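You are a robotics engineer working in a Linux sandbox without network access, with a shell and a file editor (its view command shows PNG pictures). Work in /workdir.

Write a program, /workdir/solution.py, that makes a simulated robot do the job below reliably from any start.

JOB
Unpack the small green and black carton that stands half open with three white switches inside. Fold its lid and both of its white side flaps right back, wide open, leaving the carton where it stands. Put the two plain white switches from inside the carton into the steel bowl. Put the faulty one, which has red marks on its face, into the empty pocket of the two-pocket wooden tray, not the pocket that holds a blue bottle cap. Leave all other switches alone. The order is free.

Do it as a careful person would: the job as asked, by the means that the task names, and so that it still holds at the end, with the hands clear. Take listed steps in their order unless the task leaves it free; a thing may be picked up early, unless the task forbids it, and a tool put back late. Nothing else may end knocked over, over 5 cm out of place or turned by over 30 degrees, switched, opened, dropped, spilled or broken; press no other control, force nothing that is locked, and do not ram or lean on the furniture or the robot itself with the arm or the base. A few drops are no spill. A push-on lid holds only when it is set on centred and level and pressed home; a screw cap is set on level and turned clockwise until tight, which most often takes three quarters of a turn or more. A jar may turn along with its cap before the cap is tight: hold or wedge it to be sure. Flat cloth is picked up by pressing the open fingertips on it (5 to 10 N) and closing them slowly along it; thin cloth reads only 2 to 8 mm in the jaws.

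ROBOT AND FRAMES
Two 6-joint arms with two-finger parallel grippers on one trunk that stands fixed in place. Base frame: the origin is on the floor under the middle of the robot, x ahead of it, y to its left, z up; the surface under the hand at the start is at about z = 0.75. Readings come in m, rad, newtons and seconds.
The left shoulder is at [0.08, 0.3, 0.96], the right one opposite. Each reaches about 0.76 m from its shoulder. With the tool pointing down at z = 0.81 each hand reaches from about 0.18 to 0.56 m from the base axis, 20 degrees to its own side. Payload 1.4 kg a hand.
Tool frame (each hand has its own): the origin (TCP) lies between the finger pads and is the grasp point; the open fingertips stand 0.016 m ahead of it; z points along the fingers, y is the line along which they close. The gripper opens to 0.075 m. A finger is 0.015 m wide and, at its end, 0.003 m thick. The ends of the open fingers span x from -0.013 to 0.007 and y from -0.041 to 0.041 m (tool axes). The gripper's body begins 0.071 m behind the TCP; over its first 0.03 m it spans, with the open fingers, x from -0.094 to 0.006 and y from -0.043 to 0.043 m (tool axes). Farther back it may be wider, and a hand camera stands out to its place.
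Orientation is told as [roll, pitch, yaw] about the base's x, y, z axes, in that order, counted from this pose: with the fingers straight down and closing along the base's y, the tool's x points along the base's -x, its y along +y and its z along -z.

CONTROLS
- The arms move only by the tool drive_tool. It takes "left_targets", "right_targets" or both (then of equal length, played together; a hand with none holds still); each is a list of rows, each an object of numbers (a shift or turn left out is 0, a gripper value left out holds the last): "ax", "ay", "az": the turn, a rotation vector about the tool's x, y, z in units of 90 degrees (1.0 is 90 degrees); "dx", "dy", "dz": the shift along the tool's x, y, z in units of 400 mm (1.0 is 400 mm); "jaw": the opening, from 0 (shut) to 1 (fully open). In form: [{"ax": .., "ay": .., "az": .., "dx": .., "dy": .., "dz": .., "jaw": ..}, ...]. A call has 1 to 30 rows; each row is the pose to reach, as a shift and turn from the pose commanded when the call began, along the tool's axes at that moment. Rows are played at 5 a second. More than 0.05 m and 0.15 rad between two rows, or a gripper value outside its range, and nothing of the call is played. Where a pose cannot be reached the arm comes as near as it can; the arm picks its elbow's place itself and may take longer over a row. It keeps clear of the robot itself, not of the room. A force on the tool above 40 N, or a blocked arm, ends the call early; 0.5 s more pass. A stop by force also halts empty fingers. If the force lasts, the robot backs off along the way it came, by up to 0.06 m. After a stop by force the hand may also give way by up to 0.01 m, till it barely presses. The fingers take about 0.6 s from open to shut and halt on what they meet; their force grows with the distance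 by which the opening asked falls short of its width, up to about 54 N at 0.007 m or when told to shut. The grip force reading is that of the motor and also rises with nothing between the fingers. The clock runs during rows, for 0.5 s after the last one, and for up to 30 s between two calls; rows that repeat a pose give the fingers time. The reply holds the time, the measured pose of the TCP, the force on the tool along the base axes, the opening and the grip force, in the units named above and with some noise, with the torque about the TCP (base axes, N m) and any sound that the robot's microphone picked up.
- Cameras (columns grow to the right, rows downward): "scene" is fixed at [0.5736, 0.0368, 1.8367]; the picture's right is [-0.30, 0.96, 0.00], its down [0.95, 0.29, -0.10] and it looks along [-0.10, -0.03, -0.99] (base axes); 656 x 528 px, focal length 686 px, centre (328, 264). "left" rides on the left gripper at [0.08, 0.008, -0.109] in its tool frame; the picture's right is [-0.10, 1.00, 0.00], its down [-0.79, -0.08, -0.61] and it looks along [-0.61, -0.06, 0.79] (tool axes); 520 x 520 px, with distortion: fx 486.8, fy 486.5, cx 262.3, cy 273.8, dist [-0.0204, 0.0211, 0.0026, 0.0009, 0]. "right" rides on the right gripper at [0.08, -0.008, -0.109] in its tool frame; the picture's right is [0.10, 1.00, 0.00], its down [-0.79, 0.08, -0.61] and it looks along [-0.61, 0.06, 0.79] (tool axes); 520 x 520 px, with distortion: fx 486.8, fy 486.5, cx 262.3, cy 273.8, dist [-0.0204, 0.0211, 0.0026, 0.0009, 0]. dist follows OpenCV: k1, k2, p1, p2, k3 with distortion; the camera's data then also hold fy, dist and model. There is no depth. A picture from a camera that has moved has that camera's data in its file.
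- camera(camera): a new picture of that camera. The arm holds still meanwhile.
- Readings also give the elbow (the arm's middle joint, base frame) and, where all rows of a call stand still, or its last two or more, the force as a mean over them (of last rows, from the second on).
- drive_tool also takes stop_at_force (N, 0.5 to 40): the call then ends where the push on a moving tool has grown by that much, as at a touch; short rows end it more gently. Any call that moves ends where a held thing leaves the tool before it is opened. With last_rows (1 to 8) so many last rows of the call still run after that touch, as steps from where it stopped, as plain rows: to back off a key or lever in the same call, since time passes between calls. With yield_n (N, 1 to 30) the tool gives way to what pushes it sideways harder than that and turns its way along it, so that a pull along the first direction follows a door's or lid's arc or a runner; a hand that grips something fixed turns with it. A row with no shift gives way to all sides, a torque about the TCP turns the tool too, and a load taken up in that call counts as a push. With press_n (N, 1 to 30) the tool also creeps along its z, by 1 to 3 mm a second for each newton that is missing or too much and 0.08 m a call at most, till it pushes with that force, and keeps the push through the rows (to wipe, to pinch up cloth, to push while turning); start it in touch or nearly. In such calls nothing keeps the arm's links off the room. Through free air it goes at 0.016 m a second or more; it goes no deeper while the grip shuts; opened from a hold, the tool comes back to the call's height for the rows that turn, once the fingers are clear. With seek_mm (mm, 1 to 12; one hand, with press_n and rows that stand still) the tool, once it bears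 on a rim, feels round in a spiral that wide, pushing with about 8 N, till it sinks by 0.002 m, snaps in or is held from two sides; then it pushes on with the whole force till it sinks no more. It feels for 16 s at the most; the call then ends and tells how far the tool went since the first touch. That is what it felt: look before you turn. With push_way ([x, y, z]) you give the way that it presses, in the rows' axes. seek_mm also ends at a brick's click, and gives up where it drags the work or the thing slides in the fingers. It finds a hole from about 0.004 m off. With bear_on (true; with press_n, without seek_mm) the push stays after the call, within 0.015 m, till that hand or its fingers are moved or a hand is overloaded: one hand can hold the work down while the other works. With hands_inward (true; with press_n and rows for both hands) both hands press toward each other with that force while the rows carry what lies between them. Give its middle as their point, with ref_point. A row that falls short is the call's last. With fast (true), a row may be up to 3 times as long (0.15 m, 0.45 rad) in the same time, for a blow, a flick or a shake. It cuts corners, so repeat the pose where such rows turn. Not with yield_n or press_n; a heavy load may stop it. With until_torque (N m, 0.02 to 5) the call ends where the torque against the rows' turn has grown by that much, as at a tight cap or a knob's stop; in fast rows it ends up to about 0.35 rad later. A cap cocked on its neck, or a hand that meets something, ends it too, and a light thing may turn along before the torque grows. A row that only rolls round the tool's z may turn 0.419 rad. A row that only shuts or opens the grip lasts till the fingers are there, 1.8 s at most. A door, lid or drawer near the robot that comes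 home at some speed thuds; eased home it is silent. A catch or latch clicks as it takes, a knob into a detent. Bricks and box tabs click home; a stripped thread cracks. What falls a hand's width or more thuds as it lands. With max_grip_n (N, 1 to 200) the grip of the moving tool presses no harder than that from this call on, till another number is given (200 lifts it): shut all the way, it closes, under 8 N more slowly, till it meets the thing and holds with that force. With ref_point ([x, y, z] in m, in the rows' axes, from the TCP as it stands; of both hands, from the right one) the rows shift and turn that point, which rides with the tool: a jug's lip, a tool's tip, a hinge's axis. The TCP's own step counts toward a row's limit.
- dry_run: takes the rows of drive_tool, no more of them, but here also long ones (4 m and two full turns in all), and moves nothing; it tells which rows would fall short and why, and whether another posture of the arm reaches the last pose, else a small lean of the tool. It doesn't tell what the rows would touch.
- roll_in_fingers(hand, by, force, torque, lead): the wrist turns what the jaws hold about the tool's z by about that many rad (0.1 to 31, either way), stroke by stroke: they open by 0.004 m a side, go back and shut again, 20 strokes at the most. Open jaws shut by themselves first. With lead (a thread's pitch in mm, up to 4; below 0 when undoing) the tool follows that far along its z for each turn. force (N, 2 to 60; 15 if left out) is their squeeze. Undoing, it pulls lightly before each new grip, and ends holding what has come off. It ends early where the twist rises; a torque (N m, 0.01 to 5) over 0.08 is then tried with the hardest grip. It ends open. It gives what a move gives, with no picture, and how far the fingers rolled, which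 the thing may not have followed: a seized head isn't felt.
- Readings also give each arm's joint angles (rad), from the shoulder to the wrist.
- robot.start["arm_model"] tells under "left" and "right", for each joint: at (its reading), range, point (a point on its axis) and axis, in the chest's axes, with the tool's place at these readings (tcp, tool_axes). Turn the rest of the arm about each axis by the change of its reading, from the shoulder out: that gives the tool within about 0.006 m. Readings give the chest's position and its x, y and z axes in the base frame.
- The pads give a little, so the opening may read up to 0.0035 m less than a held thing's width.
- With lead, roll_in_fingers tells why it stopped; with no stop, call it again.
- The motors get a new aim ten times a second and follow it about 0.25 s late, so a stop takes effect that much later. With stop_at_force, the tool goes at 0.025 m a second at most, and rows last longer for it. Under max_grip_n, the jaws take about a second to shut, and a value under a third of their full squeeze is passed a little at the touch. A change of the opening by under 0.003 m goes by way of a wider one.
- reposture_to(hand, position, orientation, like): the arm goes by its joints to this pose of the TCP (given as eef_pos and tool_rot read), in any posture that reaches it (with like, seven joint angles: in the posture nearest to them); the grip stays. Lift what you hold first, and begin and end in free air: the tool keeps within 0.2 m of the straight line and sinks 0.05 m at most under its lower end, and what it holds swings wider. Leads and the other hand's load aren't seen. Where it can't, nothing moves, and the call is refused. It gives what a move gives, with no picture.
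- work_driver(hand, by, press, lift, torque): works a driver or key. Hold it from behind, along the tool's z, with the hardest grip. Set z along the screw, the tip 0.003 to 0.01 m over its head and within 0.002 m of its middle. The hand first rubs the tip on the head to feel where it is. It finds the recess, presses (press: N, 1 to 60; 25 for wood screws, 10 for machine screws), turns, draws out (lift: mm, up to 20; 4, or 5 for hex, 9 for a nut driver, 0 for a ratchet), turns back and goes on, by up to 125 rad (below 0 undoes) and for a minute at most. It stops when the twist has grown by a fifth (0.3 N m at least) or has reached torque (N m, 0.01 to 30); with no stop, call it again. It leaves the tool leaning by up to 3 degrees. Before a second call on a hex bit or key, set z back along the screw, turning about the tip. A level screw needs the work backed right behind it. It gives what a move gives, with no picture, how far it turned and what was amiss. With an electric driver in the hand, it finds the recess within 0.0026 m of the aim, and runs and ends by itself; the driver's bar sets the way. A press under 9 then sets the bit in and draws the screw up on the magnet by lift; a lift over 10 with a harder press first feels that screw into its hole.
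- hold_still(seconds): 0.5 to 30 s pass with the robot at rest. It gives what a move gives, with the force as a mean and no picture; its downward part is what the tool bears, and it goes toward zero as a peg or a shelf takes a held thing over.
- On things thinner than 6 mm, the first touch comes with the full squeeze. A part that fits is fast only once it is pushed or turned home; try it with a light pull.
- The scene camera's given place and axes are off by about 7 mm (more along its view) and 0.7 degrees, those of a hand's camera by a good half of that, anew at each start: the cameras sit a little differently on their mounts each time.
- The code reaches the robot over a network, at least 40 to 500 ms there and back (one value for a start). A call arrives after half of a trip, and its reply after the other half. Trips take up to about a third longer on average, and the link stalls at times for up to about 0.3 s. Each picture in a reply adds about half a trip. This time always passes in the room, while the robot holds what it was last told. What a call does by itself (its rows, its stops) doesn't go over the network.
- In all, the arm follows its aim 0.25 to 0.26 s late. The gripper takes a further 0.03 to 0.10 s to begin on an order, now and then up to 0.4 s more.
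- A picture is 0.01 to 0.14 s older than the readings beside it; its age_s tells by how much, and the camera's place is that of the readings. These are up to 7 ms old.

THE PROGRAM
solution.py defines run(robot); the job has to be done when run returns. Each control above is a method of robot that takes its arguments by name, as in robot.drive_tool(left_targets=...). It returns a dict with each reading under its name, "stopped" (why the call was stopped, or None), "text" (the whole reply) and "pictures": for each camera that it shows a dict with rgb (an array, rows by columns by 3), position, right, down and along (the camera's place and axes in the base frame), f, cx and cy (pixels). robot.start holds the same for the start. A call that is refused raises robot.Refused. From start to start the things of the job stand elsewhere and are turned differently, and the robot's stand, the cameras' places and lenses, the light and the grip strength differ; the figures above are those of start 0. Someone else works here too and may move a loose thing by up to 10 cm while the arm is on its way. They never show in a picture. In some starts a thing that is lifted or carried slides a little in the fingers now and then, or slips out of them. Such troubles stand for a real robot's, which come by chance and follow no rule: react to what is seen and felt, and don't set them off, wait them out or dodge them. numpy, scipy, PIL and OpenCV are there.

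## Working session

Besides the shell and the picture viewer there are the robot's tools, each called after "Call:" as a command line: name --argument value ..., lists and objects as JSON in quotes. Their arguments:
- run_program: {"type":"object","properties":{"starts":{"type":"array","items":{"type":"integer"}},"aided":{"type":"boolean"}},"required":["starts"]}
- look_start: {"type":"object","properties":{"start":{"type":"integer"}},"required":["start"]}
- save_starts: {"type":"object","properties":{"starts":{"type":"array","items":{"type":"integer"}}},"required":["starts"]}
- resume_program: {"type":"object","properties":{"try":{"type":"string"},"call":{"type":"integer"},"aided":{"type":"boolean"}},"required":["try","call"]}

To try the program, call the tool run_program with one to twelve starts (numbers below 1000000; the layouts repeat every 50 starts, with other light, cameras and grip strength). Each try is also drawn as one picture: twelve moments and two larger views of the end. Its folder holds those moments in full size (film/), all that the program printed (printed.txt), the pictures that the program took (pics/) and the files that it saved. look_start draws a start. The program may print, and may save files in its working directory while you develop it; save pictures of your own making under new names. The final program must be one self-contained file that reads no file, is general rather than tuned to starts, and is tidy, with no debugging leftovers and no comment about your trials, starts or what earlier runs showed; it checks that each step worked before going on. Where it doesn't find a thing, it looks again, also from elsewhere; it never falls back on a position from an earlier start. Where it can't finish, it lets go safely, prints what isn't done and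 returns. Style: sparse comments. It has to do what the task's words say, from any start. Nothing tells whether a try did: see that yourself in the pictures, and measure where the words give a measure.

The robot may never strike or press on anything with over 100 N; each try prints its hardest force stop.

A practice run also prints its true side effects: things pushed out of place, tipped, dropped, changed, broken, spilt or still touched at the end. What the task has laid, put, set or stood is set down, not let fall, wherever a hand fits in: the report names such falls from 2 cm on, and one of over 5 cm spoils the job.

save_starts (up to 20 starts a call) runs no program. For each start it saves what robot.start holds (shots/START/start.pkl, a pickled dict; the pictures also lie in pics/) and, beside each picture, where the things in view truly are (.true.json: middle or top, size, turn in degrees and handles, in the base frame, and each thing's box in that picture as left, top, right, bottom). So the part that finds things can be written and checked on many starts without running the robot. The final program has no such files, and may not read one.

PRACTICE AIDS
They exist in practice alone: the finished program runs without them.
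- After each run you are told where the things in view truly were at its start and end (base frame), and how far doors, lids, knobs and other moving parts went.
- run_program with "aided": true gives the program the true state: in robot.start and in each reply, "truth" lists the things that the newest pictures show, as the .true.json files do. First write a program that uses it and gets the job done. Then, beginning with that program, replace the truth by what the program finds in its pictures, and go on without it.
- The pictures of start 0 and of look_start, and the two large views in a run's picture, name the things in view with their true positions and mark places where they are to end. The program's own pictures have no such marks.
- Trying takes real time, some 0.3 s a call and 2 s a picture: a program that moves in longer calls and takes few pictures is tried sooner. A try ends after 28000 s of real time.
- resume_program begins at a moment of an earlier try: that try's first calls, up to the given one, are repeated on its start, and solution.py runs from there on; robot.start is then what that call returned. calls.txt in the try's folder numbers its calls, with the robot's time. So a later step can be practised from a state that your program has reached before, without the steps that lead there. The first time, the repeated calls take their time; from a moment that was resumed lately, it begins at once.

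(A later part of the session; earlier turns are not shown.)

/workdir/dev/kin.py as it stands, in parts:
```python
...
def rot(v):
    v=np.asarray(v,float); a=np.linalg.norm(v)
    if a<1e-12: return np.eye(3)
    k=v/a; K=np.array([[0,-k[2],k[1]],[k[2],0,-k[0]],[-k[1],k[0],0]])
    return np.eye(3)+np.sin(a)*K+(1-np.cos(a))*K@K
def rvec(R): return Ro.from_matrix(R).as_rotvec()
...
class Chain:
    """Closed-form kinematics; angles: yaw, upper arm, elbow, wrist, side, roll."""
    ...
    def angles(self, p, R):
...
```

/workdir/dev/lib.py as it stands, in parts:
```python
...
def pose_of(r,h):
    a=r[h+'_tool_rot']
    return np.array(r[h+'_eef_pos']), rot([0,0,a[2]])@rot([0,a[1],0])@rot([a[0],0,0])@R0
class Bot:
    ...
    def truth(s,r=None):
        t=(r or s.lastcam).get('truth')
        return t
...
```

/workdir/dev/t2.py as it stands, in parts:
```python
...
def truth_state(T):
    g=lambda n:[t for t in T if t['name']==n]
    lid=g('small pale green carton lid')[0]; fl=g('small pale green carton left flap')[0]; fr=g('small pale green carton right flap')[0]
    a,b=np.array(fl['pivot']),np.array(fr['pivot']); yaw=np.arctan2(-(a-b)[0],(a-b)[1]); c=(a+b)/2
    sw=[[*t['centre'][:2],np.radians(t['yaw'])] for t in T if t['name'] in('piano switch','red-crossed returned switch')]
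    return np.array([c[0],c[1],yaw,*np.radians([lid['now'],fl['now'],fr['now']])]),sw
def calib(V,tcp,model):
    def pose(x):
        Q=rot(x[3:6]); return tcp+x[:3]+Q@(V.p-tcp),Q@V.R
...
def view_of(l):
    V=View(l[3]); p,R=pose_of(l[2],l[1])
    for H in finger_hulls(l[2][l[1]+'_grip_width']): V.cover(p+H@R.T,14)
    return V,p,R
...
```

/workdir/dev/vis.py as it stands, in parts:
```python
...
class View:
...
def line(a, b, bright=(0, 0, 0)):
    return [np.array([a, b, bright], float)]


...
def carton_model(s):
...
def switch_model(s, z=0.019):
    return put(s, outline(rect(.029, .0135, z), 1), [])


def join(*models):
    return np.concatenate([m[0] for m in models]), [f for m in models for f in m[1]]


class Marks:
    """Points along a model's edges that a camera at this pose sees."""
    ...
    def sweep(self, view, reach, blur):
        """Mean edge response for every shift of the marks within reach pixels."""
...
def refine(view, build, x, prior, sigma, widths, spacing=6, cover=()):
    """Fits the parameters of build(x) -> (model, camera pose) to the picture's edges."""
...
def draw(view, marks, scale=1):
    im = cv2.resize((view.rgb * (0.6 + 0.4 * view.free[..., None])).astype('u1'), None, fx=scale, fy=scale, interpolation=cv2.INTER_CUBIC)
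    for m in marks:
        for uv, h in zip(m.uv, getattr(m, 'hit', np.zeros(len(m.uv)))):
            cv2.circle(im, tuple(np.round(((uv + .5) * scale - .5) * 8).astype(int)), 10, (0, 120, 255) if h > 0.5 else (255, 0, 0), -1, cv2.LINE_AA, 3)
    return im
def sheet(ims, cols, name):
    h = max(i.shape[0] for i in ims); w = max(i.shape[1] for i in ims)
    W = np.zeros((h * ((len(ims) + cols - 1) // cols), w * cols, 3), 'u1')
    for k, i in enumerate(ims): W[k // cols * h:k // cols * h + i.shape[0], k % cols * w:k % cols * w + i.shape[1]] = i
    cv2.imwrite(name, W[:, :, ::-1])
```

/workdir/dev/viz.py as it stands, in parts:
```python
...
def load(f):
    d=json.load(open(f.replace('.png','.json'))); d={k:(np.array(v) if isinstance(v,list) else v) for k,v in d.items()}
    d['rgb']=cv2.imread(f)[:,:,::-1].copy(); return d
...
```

```bash
cd /workdir
python3 - <<'E'
import sys; sys.path.insert(0,'dev')
from t2 import *
ims=[]
for s in (3,8,21,1):
    L=[l for l in pickle.load(open(f'runs/008_start{s}/log.pkl','rb')) if l[0]=='cam']
    for l in L[5:8]+L[10:13]:
        V,p,R=view_of(l); st,sw=truth_state(l[4])
        x,sc,m,sp=calib(V,p,join(carton_model(st),*[switch_model(w) for w in sw]))
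        print(s,l[1],p.round(2),'t',(x[:3]*1e3).round(1),'r',np.degrees(x[3:]).round(1),'tool',np.degrees(R.T@x[3:]).round(1),round(sc,2),len(m.uv))
    if s in (8,21): ims+=[L[i][3]['rgb'] for i in (0,3,8,13)]
sheet(ims,4,'view/a.png')
E
```

```text
3 left [ 0.51 -0.01  0.98] t [-1.  -0.  -0.7] r [-0.8  1.5  1.7] tool [ 0.1  1.2 -2.1] 0.97 450
3 left [ 0.57 -0.04  0.93] t [ 2.7  1.2 -2.8] r [-1.   0.2  1.4] tool [-0.3  0.2 -1.7] 0.83 322
3 left [0.51 0.03 0.97] t [-1.5 -1.  -0.9] r [-0.4  1.6  1.9] tool [ 0.1  1.2 -2.2] 0.93 495
3 right [ 0.51 -0.13  0.98] t [-2.9  0.1  2.2] r [ 0.3 -1.2 -1. ] tool [ 0.3 -1.3  0.9] 0.85 477
3 right [ 0.57 -0.1   0.93] t [-5.1  0.1  1.8] r [ 0.4 -2.5 -0.8] tool [ 0.  -2.5  0.9] 0.86 420
3 right [ 0.51 -0.17  0.97] t [-2.9  1.8  2.5] r [ 0.1 -1.  -1.1] tool [ 0.7 -0.9  0.9] 0.89 470
8 left [0.51 0.04 0.98] t [-0.2  2.1 -4.9] r [0.9 0.2 0.2] tool [-0.8  0.4  0.2] 0.89 502
8 left [0.57 0.01 0.93] t [ 1.2  3.5 -5.8] r [ 0.9 -0.6 -0.2] tool [-0.6 -0.6  0.8] 0.73 355
8 left [0.51 0.08 0.98] t [-0.6  0.4 -5.5] r [1.  0.1 0. ] tool [-0.7  0.6  0.2] 0.88 502
8 right [ 0.5  -0.08  0.99] t [ 0.7  3.6 -2. ] r [ 2.8 -2.1  2.2] tool [-2.8 -2.7 -1.3] 0.86 496
8 right [ 0.57 -0.05  0.93] t [-0.4  0.9  0. ] r [ 2.4 -3.   2.4] tool [-3.4 -3.  -0.7] 0.83 360
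8 right [ 0.51 -0.12  0.97] t [ 0.8  6.2 -2.7] r [ 2.4 -2.4  2.1] tool [-1.5 -3.2 -1.7] 0.85 506
21 left [0.39 0.09 0.98] t [-6.3 -3.6  1. ] r [-1.1 -1.8  0.4] tool [ 0.5 -2.  -0.5] 0.87 472
21 left [0.44 0.06 0.92] t [-7.2 -5.9  2. ] r [-1.1 -1.9  0.2] tool [ 1.1 -1.9 -0.4] 0.95 449
21 left [0.39 0.13 0.98] t [-6.8 -4.   1.5] r [-0.6 -1.7  0.4] tool [-0.4 -1.8 -0.3] 0.91 475
21 right [ 0.39 -0.03  0.98] t [ 7.7 -9.2 -6.1] r [-2.7  1.5  1.8] tool [ 1.7  2.2 -2.3] 0.91 473
21 right [0.45 0.   0.92] t [ 3.7 -7.6 -3. ] r [-3.5  1.2  1.7] tool [ 2.9  1.3 -2.6] 0.81 414
21 right [ 0.39 -0.07  0.98] t [ 7.  -5.  -6.1] r [-2.6  1.7  1.9] tool [ 0.9  2.8 -2.2] 0.92 376
1 left [ 0.41 -0.01  0.98] t [  6.3  13.3 -14.9] r [ 2.9  2.5 -0.8] tool [-1.9  3.2  1.3] 0.96 474
1 left [ 0.47 -0.04  0.92] t [  7.9  15.8 -14.1] r [ 3.5  3.1 -0.4] tool [-3.   3.1  2. ] 0.87 433
1 left [0.41 0.03 0.97] t [  5.9   9.5 -14. ] r [ 2.8  2.7 -0.8] tool [-0.9  3.7  1.1] 0.94 353
1 right [ 0.41 -0.13  0.98] t [-10.9  -2.7   1.7] r [ 1.1  0.2 -0.7] tool [-0.9 -0.1  0.9] 0.79 452
1 right [ 0.47 -0.1   0.92] t [-7.2 -2.   1.5] r [ 1.5  0.6 -0.6] tool [-1.3  0.6  0.9] 0.94 449
1 right [ 0.42 -0.17  0.98] t [-7.8 -1.9  0.2] r [ 1.   0.9 -0.5] tool [-1.2  0.3  0.8] 0.91 434
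```

View /workdir/view/a.png

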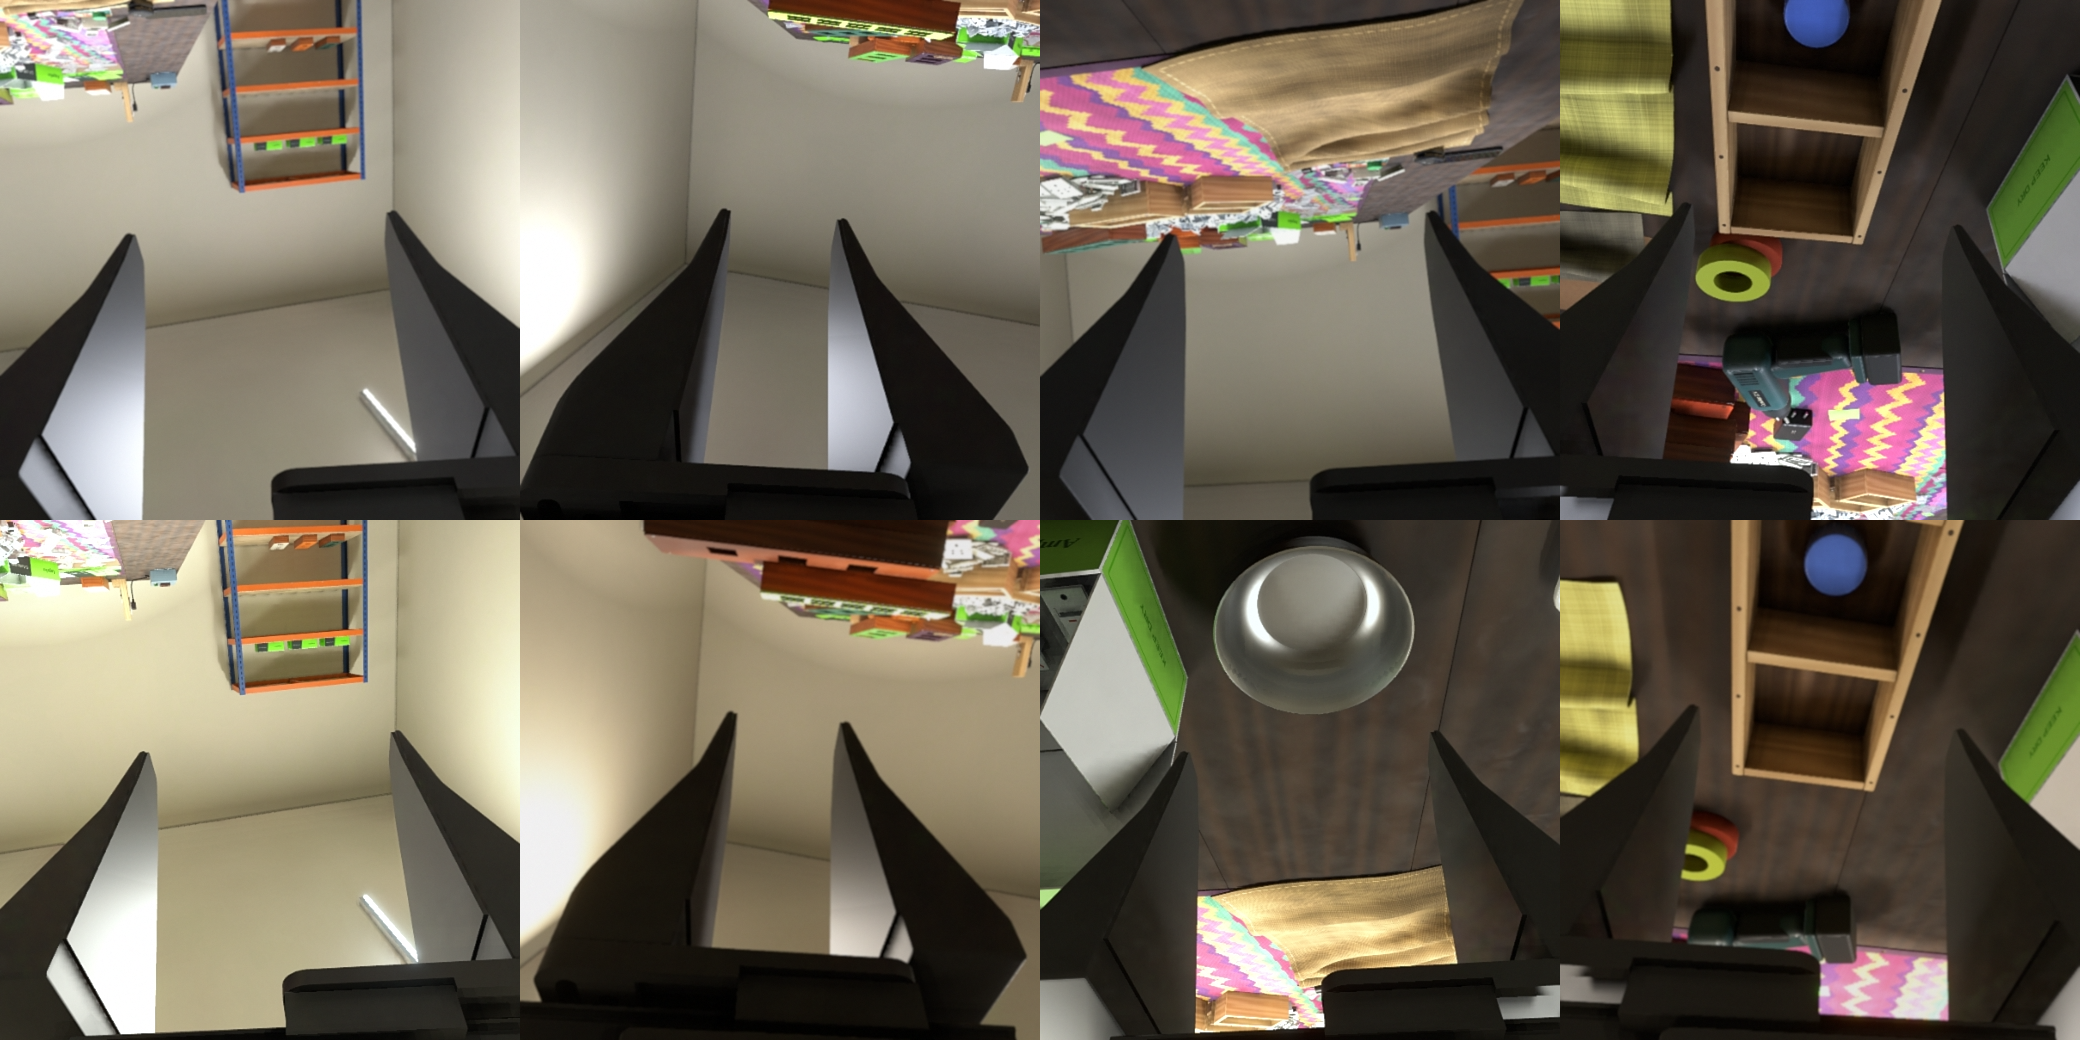

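```bash
cd /workdir; cat > dev/t3.py <<'E'
import sys; sys.path.insert(0,'dev')
from t2 import *
from kin import *
from scipy.optimize import least_squares
d=pickle.load(open('shots/0/start.pkl','rb'))
C={h:Chain(d['arm_model'][h],np.array(d['chest position'])) for h in('left','right')}
for run,sel in (('007_start0',slice(10,None)),('008_start1',slice(5,None)),('008_start21',slice(5,None))):
  L=[l for l in pickle.load(open(f'runs/{run}/log.pkl','rb')) if l[0]=='cam'][sel]
  for h in C:
    D=[]
    for l in [l for l in L if l[1]==h][:(3 if '008' in run else 99)]:
        V,p,R=view_of(l); st,sw=truth_state(l[4])
        x,sc,m,sp=calib(V,p,join(carton_model(st),*[switch_model(w) for w in sw]))
        D.append((C[h].angles(p,R)[0],p,R,x))
    def res(y):
        o=[]
        for q,p,R,x in D:
            p2,R2=C[h].pose(q+y[:6]); p2=p2+R2@y[6:9]; R2=R2@rot(y[9:12])
            o+=[*((p+x[:3]-p2)/0.001),*(rvec(rot(x[3:])@R@R2.T)/0.005)]
        return np.r_[o,y[:6]/0.03,y[6:9]/0.003,y[9:]/0.005]
    r=least_squares(res,np.zeros(12))
    print(run,h,np.degrees(r.x[:6]).round(2),(r.x[6:9]*1e3).round(1),np.degrees(r.x[9:]).round(2),'rms',r.fun[:-12].reshape(-1,6).std(0).round(2))
E
python3 dev/t3.py
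python3 - <<'E'
import sys; sys.path.insert(0,'dev')
from t2 import *
from kin import *
d=pickle.load(open('shots/0/start.pkl','rb'))
C={h:Chain(d['arm_model'][h],np.array(d['chest position'])) for h in('left','right')}
for run in ('008_start3','008_start1'):
    L=[l for l in pickle.load(open(f'runs/{run}/log.pkl','rb')) if l[0]=='left']
    prev=None
    for l in L:
        qc=C['left'].angles(*l[1])[0]; qm=C['left'].angles(*pose_of(l[2],'left'))[0]
        if prev is not None: print(np.degrees(qc-prev).round().astype(int),np.degrees(qm-qc).round(2))
        prev=qc
E
```

```text
007_start0 left [-0.52  0.72  0.9  -0.88  1.57 -3.08] [-1.1 -2.2  0. ] [-0.18 -0.36 -0.07] rms [0.8  0.83 0.89 0.76 1.74 1.16]
007_start0 right [-0.98  0.62  1.22 -0.28  1.28  4.43] [-0.5 -1.8  4.6] [-0.27 -0.09  0.14] rms [0.92 0.74 0.84 0.98 1.44 1.22]
008_start1 left [ 1.25 -1.6  -0.22  2.1   0.1   2.03] [-5.7 -0.7  3.4] [-0.11  0.2   0.06] rms [0.75 0.8  0.95 0.33 0.5  0.24]
008_start1 right [-0.22  1.35  1.31  0.2   1.04  0.66] [ 2.8 -1.   1. ] [-0.14 -0.03  0.03] rms [1.41 0.35 0.77 0.75 1.11 0.23]
008_start21 left [-1.1   1.73  1.79 -1.68  0.46 -1.31] [3.7 1.1 1.2] [ 0.06 -0.21 -0.04] rms [0.55 0.62 0.77 0.62 0.13 0.34]
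008_start21 right [ 0.07 -1.02  0.05  1.26 -1.16 -2.  ] [-8.1 -2.8 -0.8] [-0.02  0.26 -0.04] rms [0.99 1.74 2.02 1.32 0.98 0.21]
[ 17  53  49 -66  -2   0] [-0.26 -0.09 -0.39  0.62  0.34  0.04]
[0 0 0 0 0 0] [-0.26 -0.06 -0.29  0.14  0.39  0.04]
[  8 -16 -19  58   1   4] [-0.06  0.77  0.97 -0.08 -0.1  -0.22]
[-62 -59 -69  -7  13 -24] [ 0.29  0.11 -0.81  0.56 -0.51  0.37]
[ -2 -12  -3 -15  15 -11] [ 0.22  1.14  0.95 -0.09 -0.27  0.2 ]
[  8  12   2  21 -26  29] [-0.13  0.23  2.21 -1.28  0.31 -0.31]
[ 17  -2   4  -8   7 -12] [ 0.14  0.35 -0.49  0.52 -0.56  0.4 ]
[ 1 -9 -3 -8  0  1] [-0.08  0.79  0.79  0.24 -0.24 -0.09]
[39 69 68 18 -9 17] [ 0.27 -0.24 -0.27 -0.28  0.13  0.04]
[ 17  53  49 -65  -2   1] [-0.23 -0.75 -0.44  0.08  0.2   0.07]
[0 0 0 0 0 0] [-0.02 -0.5   0.03 -0.31 -0.01  0.08]
[  8 -16 -19  58   1   4] [-0.4   0.44  0.73 -0.38  0.21 -0.38]
[-67 -59 -73  15   8 -31] [-0.08 -0.02 -1.03  0.32 -0.11  0.07]
[ -1  -6   5 -18  11 -13] [ 0.15  0.37  0.35 -0.02 -0.35  0.05]
[  5  17  14   9 -16  32] [-0.04 -1.06 -0.59 -0.1   0.3  -0.25]
[ 31 -15 -17  -7   1   1] [ 0.08 -0.12 -1.35  0.64 -0.08  0.1 ]
[  0  -3   8 -17   1   1] [ 0.06  0.49 -0.08 -0.01 -0.35 -0.16]
[32 66 64 18 -5 11] [-0.7  -0.41 -0.62  0.09  0.64 -0.51]
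```

```bash
cd /workdir
cat > dev/t4.py <<'E'
import sys; sys.path.insert(0,'dev')
from t2 import *
from scipy.optimize import least_squares
def fmodel(g,w):
    E=[]
    for s in (1,-1):
        P=lambda x,t,z:(x,s*(w/2+t),z)
        o=(0,s,0)
        E+=line(P(.007,g[0],.015),P(.007,g[1],g[2]),o)+line(P(.007,g[1],g[2]),P(.007,g[3],-.048),o)
        E+=line(P(g[4],0,.015),P(g[5],0,-.02),(0,-s,0))
    return np.array(E),[]
def toolview(l):
    V=View(l[3]); p,R=pose_of(l[2],l[1]); V.p=R.T@(V.p-p); V.R=R.T@V.R; return V
def fit(V,w,g):
    M=fmodel(g,w); m=Marks(V,M,(V.p,V.R),6); S=m.sweep(V,30,3); v,u=np.unravel_index(S.argmax(),S.shape)
    x=-V.R@np.array([u-30,v-30,0])*0.135/V.f[0]
    return refine(V,lambda x:(M,(V.p+x,V.R)),x,np.zeros(3),[.004]*3,[12,10,8,6,4,3,3],4)
if __name__=='__main__':
  D=[]
  for s in (3,8,21,1):
    L=[l for l in pickle.load(open(f'runs/008_start{s}/log.pkl','rb')) if l[0]=='cam']
    D+=[(toolview(l),l[2][l[1]+'_grip_width']) for l in L[:4]]
  g=np.array([.003,.008,-.015,.024,-.005,-.037])
  for it in range(5):
    X=[fit(V,w,g) for V,w in D]
    G=[refine(V,lambda y:(fmodel(y[3:],w),(V.p+y[:3],V.R)),np.r_[x[0],g],np.r_[x[0],g],[.002]*3+[.0003,.003,.01,.005,.001,.01],[8,6,4,3],4)[0][3:] for (V,w),x in zip(D,X)]
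    g=np.median(G,0); print((g*1e3).round(1),np.mean([x[1] for x in X]).round(2),(np.mean([x[0] for x in X],0)*1e3).round(1))
  for (V,w),x in zip(D,X): print(w,(x[0]*1e3).round(1),round(x[1],2))
  sheet([draw(D[i][0],[X[i][2]])[150:] for i in (0,1,6,7)],4,'view/a.png')
  Y=[]
  for s in range(50):
    d=pickle.load(open(f'shots/{s}/start.pkl','rb'))
    for h in('left','right'):
        x=fit(toolview((0,h,d,d['pictures'][h])),d[h+'_grip_width'],g); Y.append([*x[0]*1e3,x[1]])
  Y=np.array(Y); k=Y[:,3]>0.6; print(k.sum(),Y[k].mean(0).round(2),Y[k].std(0).round(2))
E
python3 dev/t4.py
```

```text
[  2.9   7.5 -11.2  23.   -5.1 -29.7] 0.61 [ 0.1  0.2 -0.1]
[  2.9   7.5 -11.1  23.   -5.2 -28.7] 0.82 [ 0.3  0.1 -0.1]
[  2.9   7.5 -11.2  23.   -5.3 -28.6] 0.82 [ 0.3  0.1 -0.2]
[  2.9   7.4 -11.2  23.   -5.3 -28.6] 0.82 [ 0.2  0.1 -0.1]
[  2.8   7.4 -11.3  22.9  -5.4 -28.5] 0.82 [ 0.2  0.1 -0.1]
0.0748 [-2.4 -1.6 -3.1] 0.87
0.0302 [-3.  -1.7 -1.5] 0.88
0.0751 [ 2.2  1.4 -5.5] 0.82
0.0301 [ 1.2  1.8 -2.9] 0.77
0.0751 [2.2 0.6 0.8] 0.85
0.0298 [0.9 0.6 3.4] 0.79
0.075 [-1.5 -0.6  3.6] 0.79
0.0306 [-1.8 -0.5  4.4] 0.75
0.0747 [ 4.4 -2.  -4. ] 0.82
0.0302 [ 3.4 -2.3 -1.3] 0.77
0.0753 [-4.2 -1.5 -1.4] 0.88
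0.0301 [-4.5 -1.3 -0.5] 0.85
0.0752 [-2.5  2.3  5.9] 0.88
0.0295 [-3.1  2.2  7.6] 0.84
0.0747 [ 6.6  2.4 -5.2] 0.85
0.0301 [ 5.3  2.2 -2.8] 0.78
100 [ 1.1   0.26 -0.82  0.85] [3.83 2.22 4.31 0.08]
```

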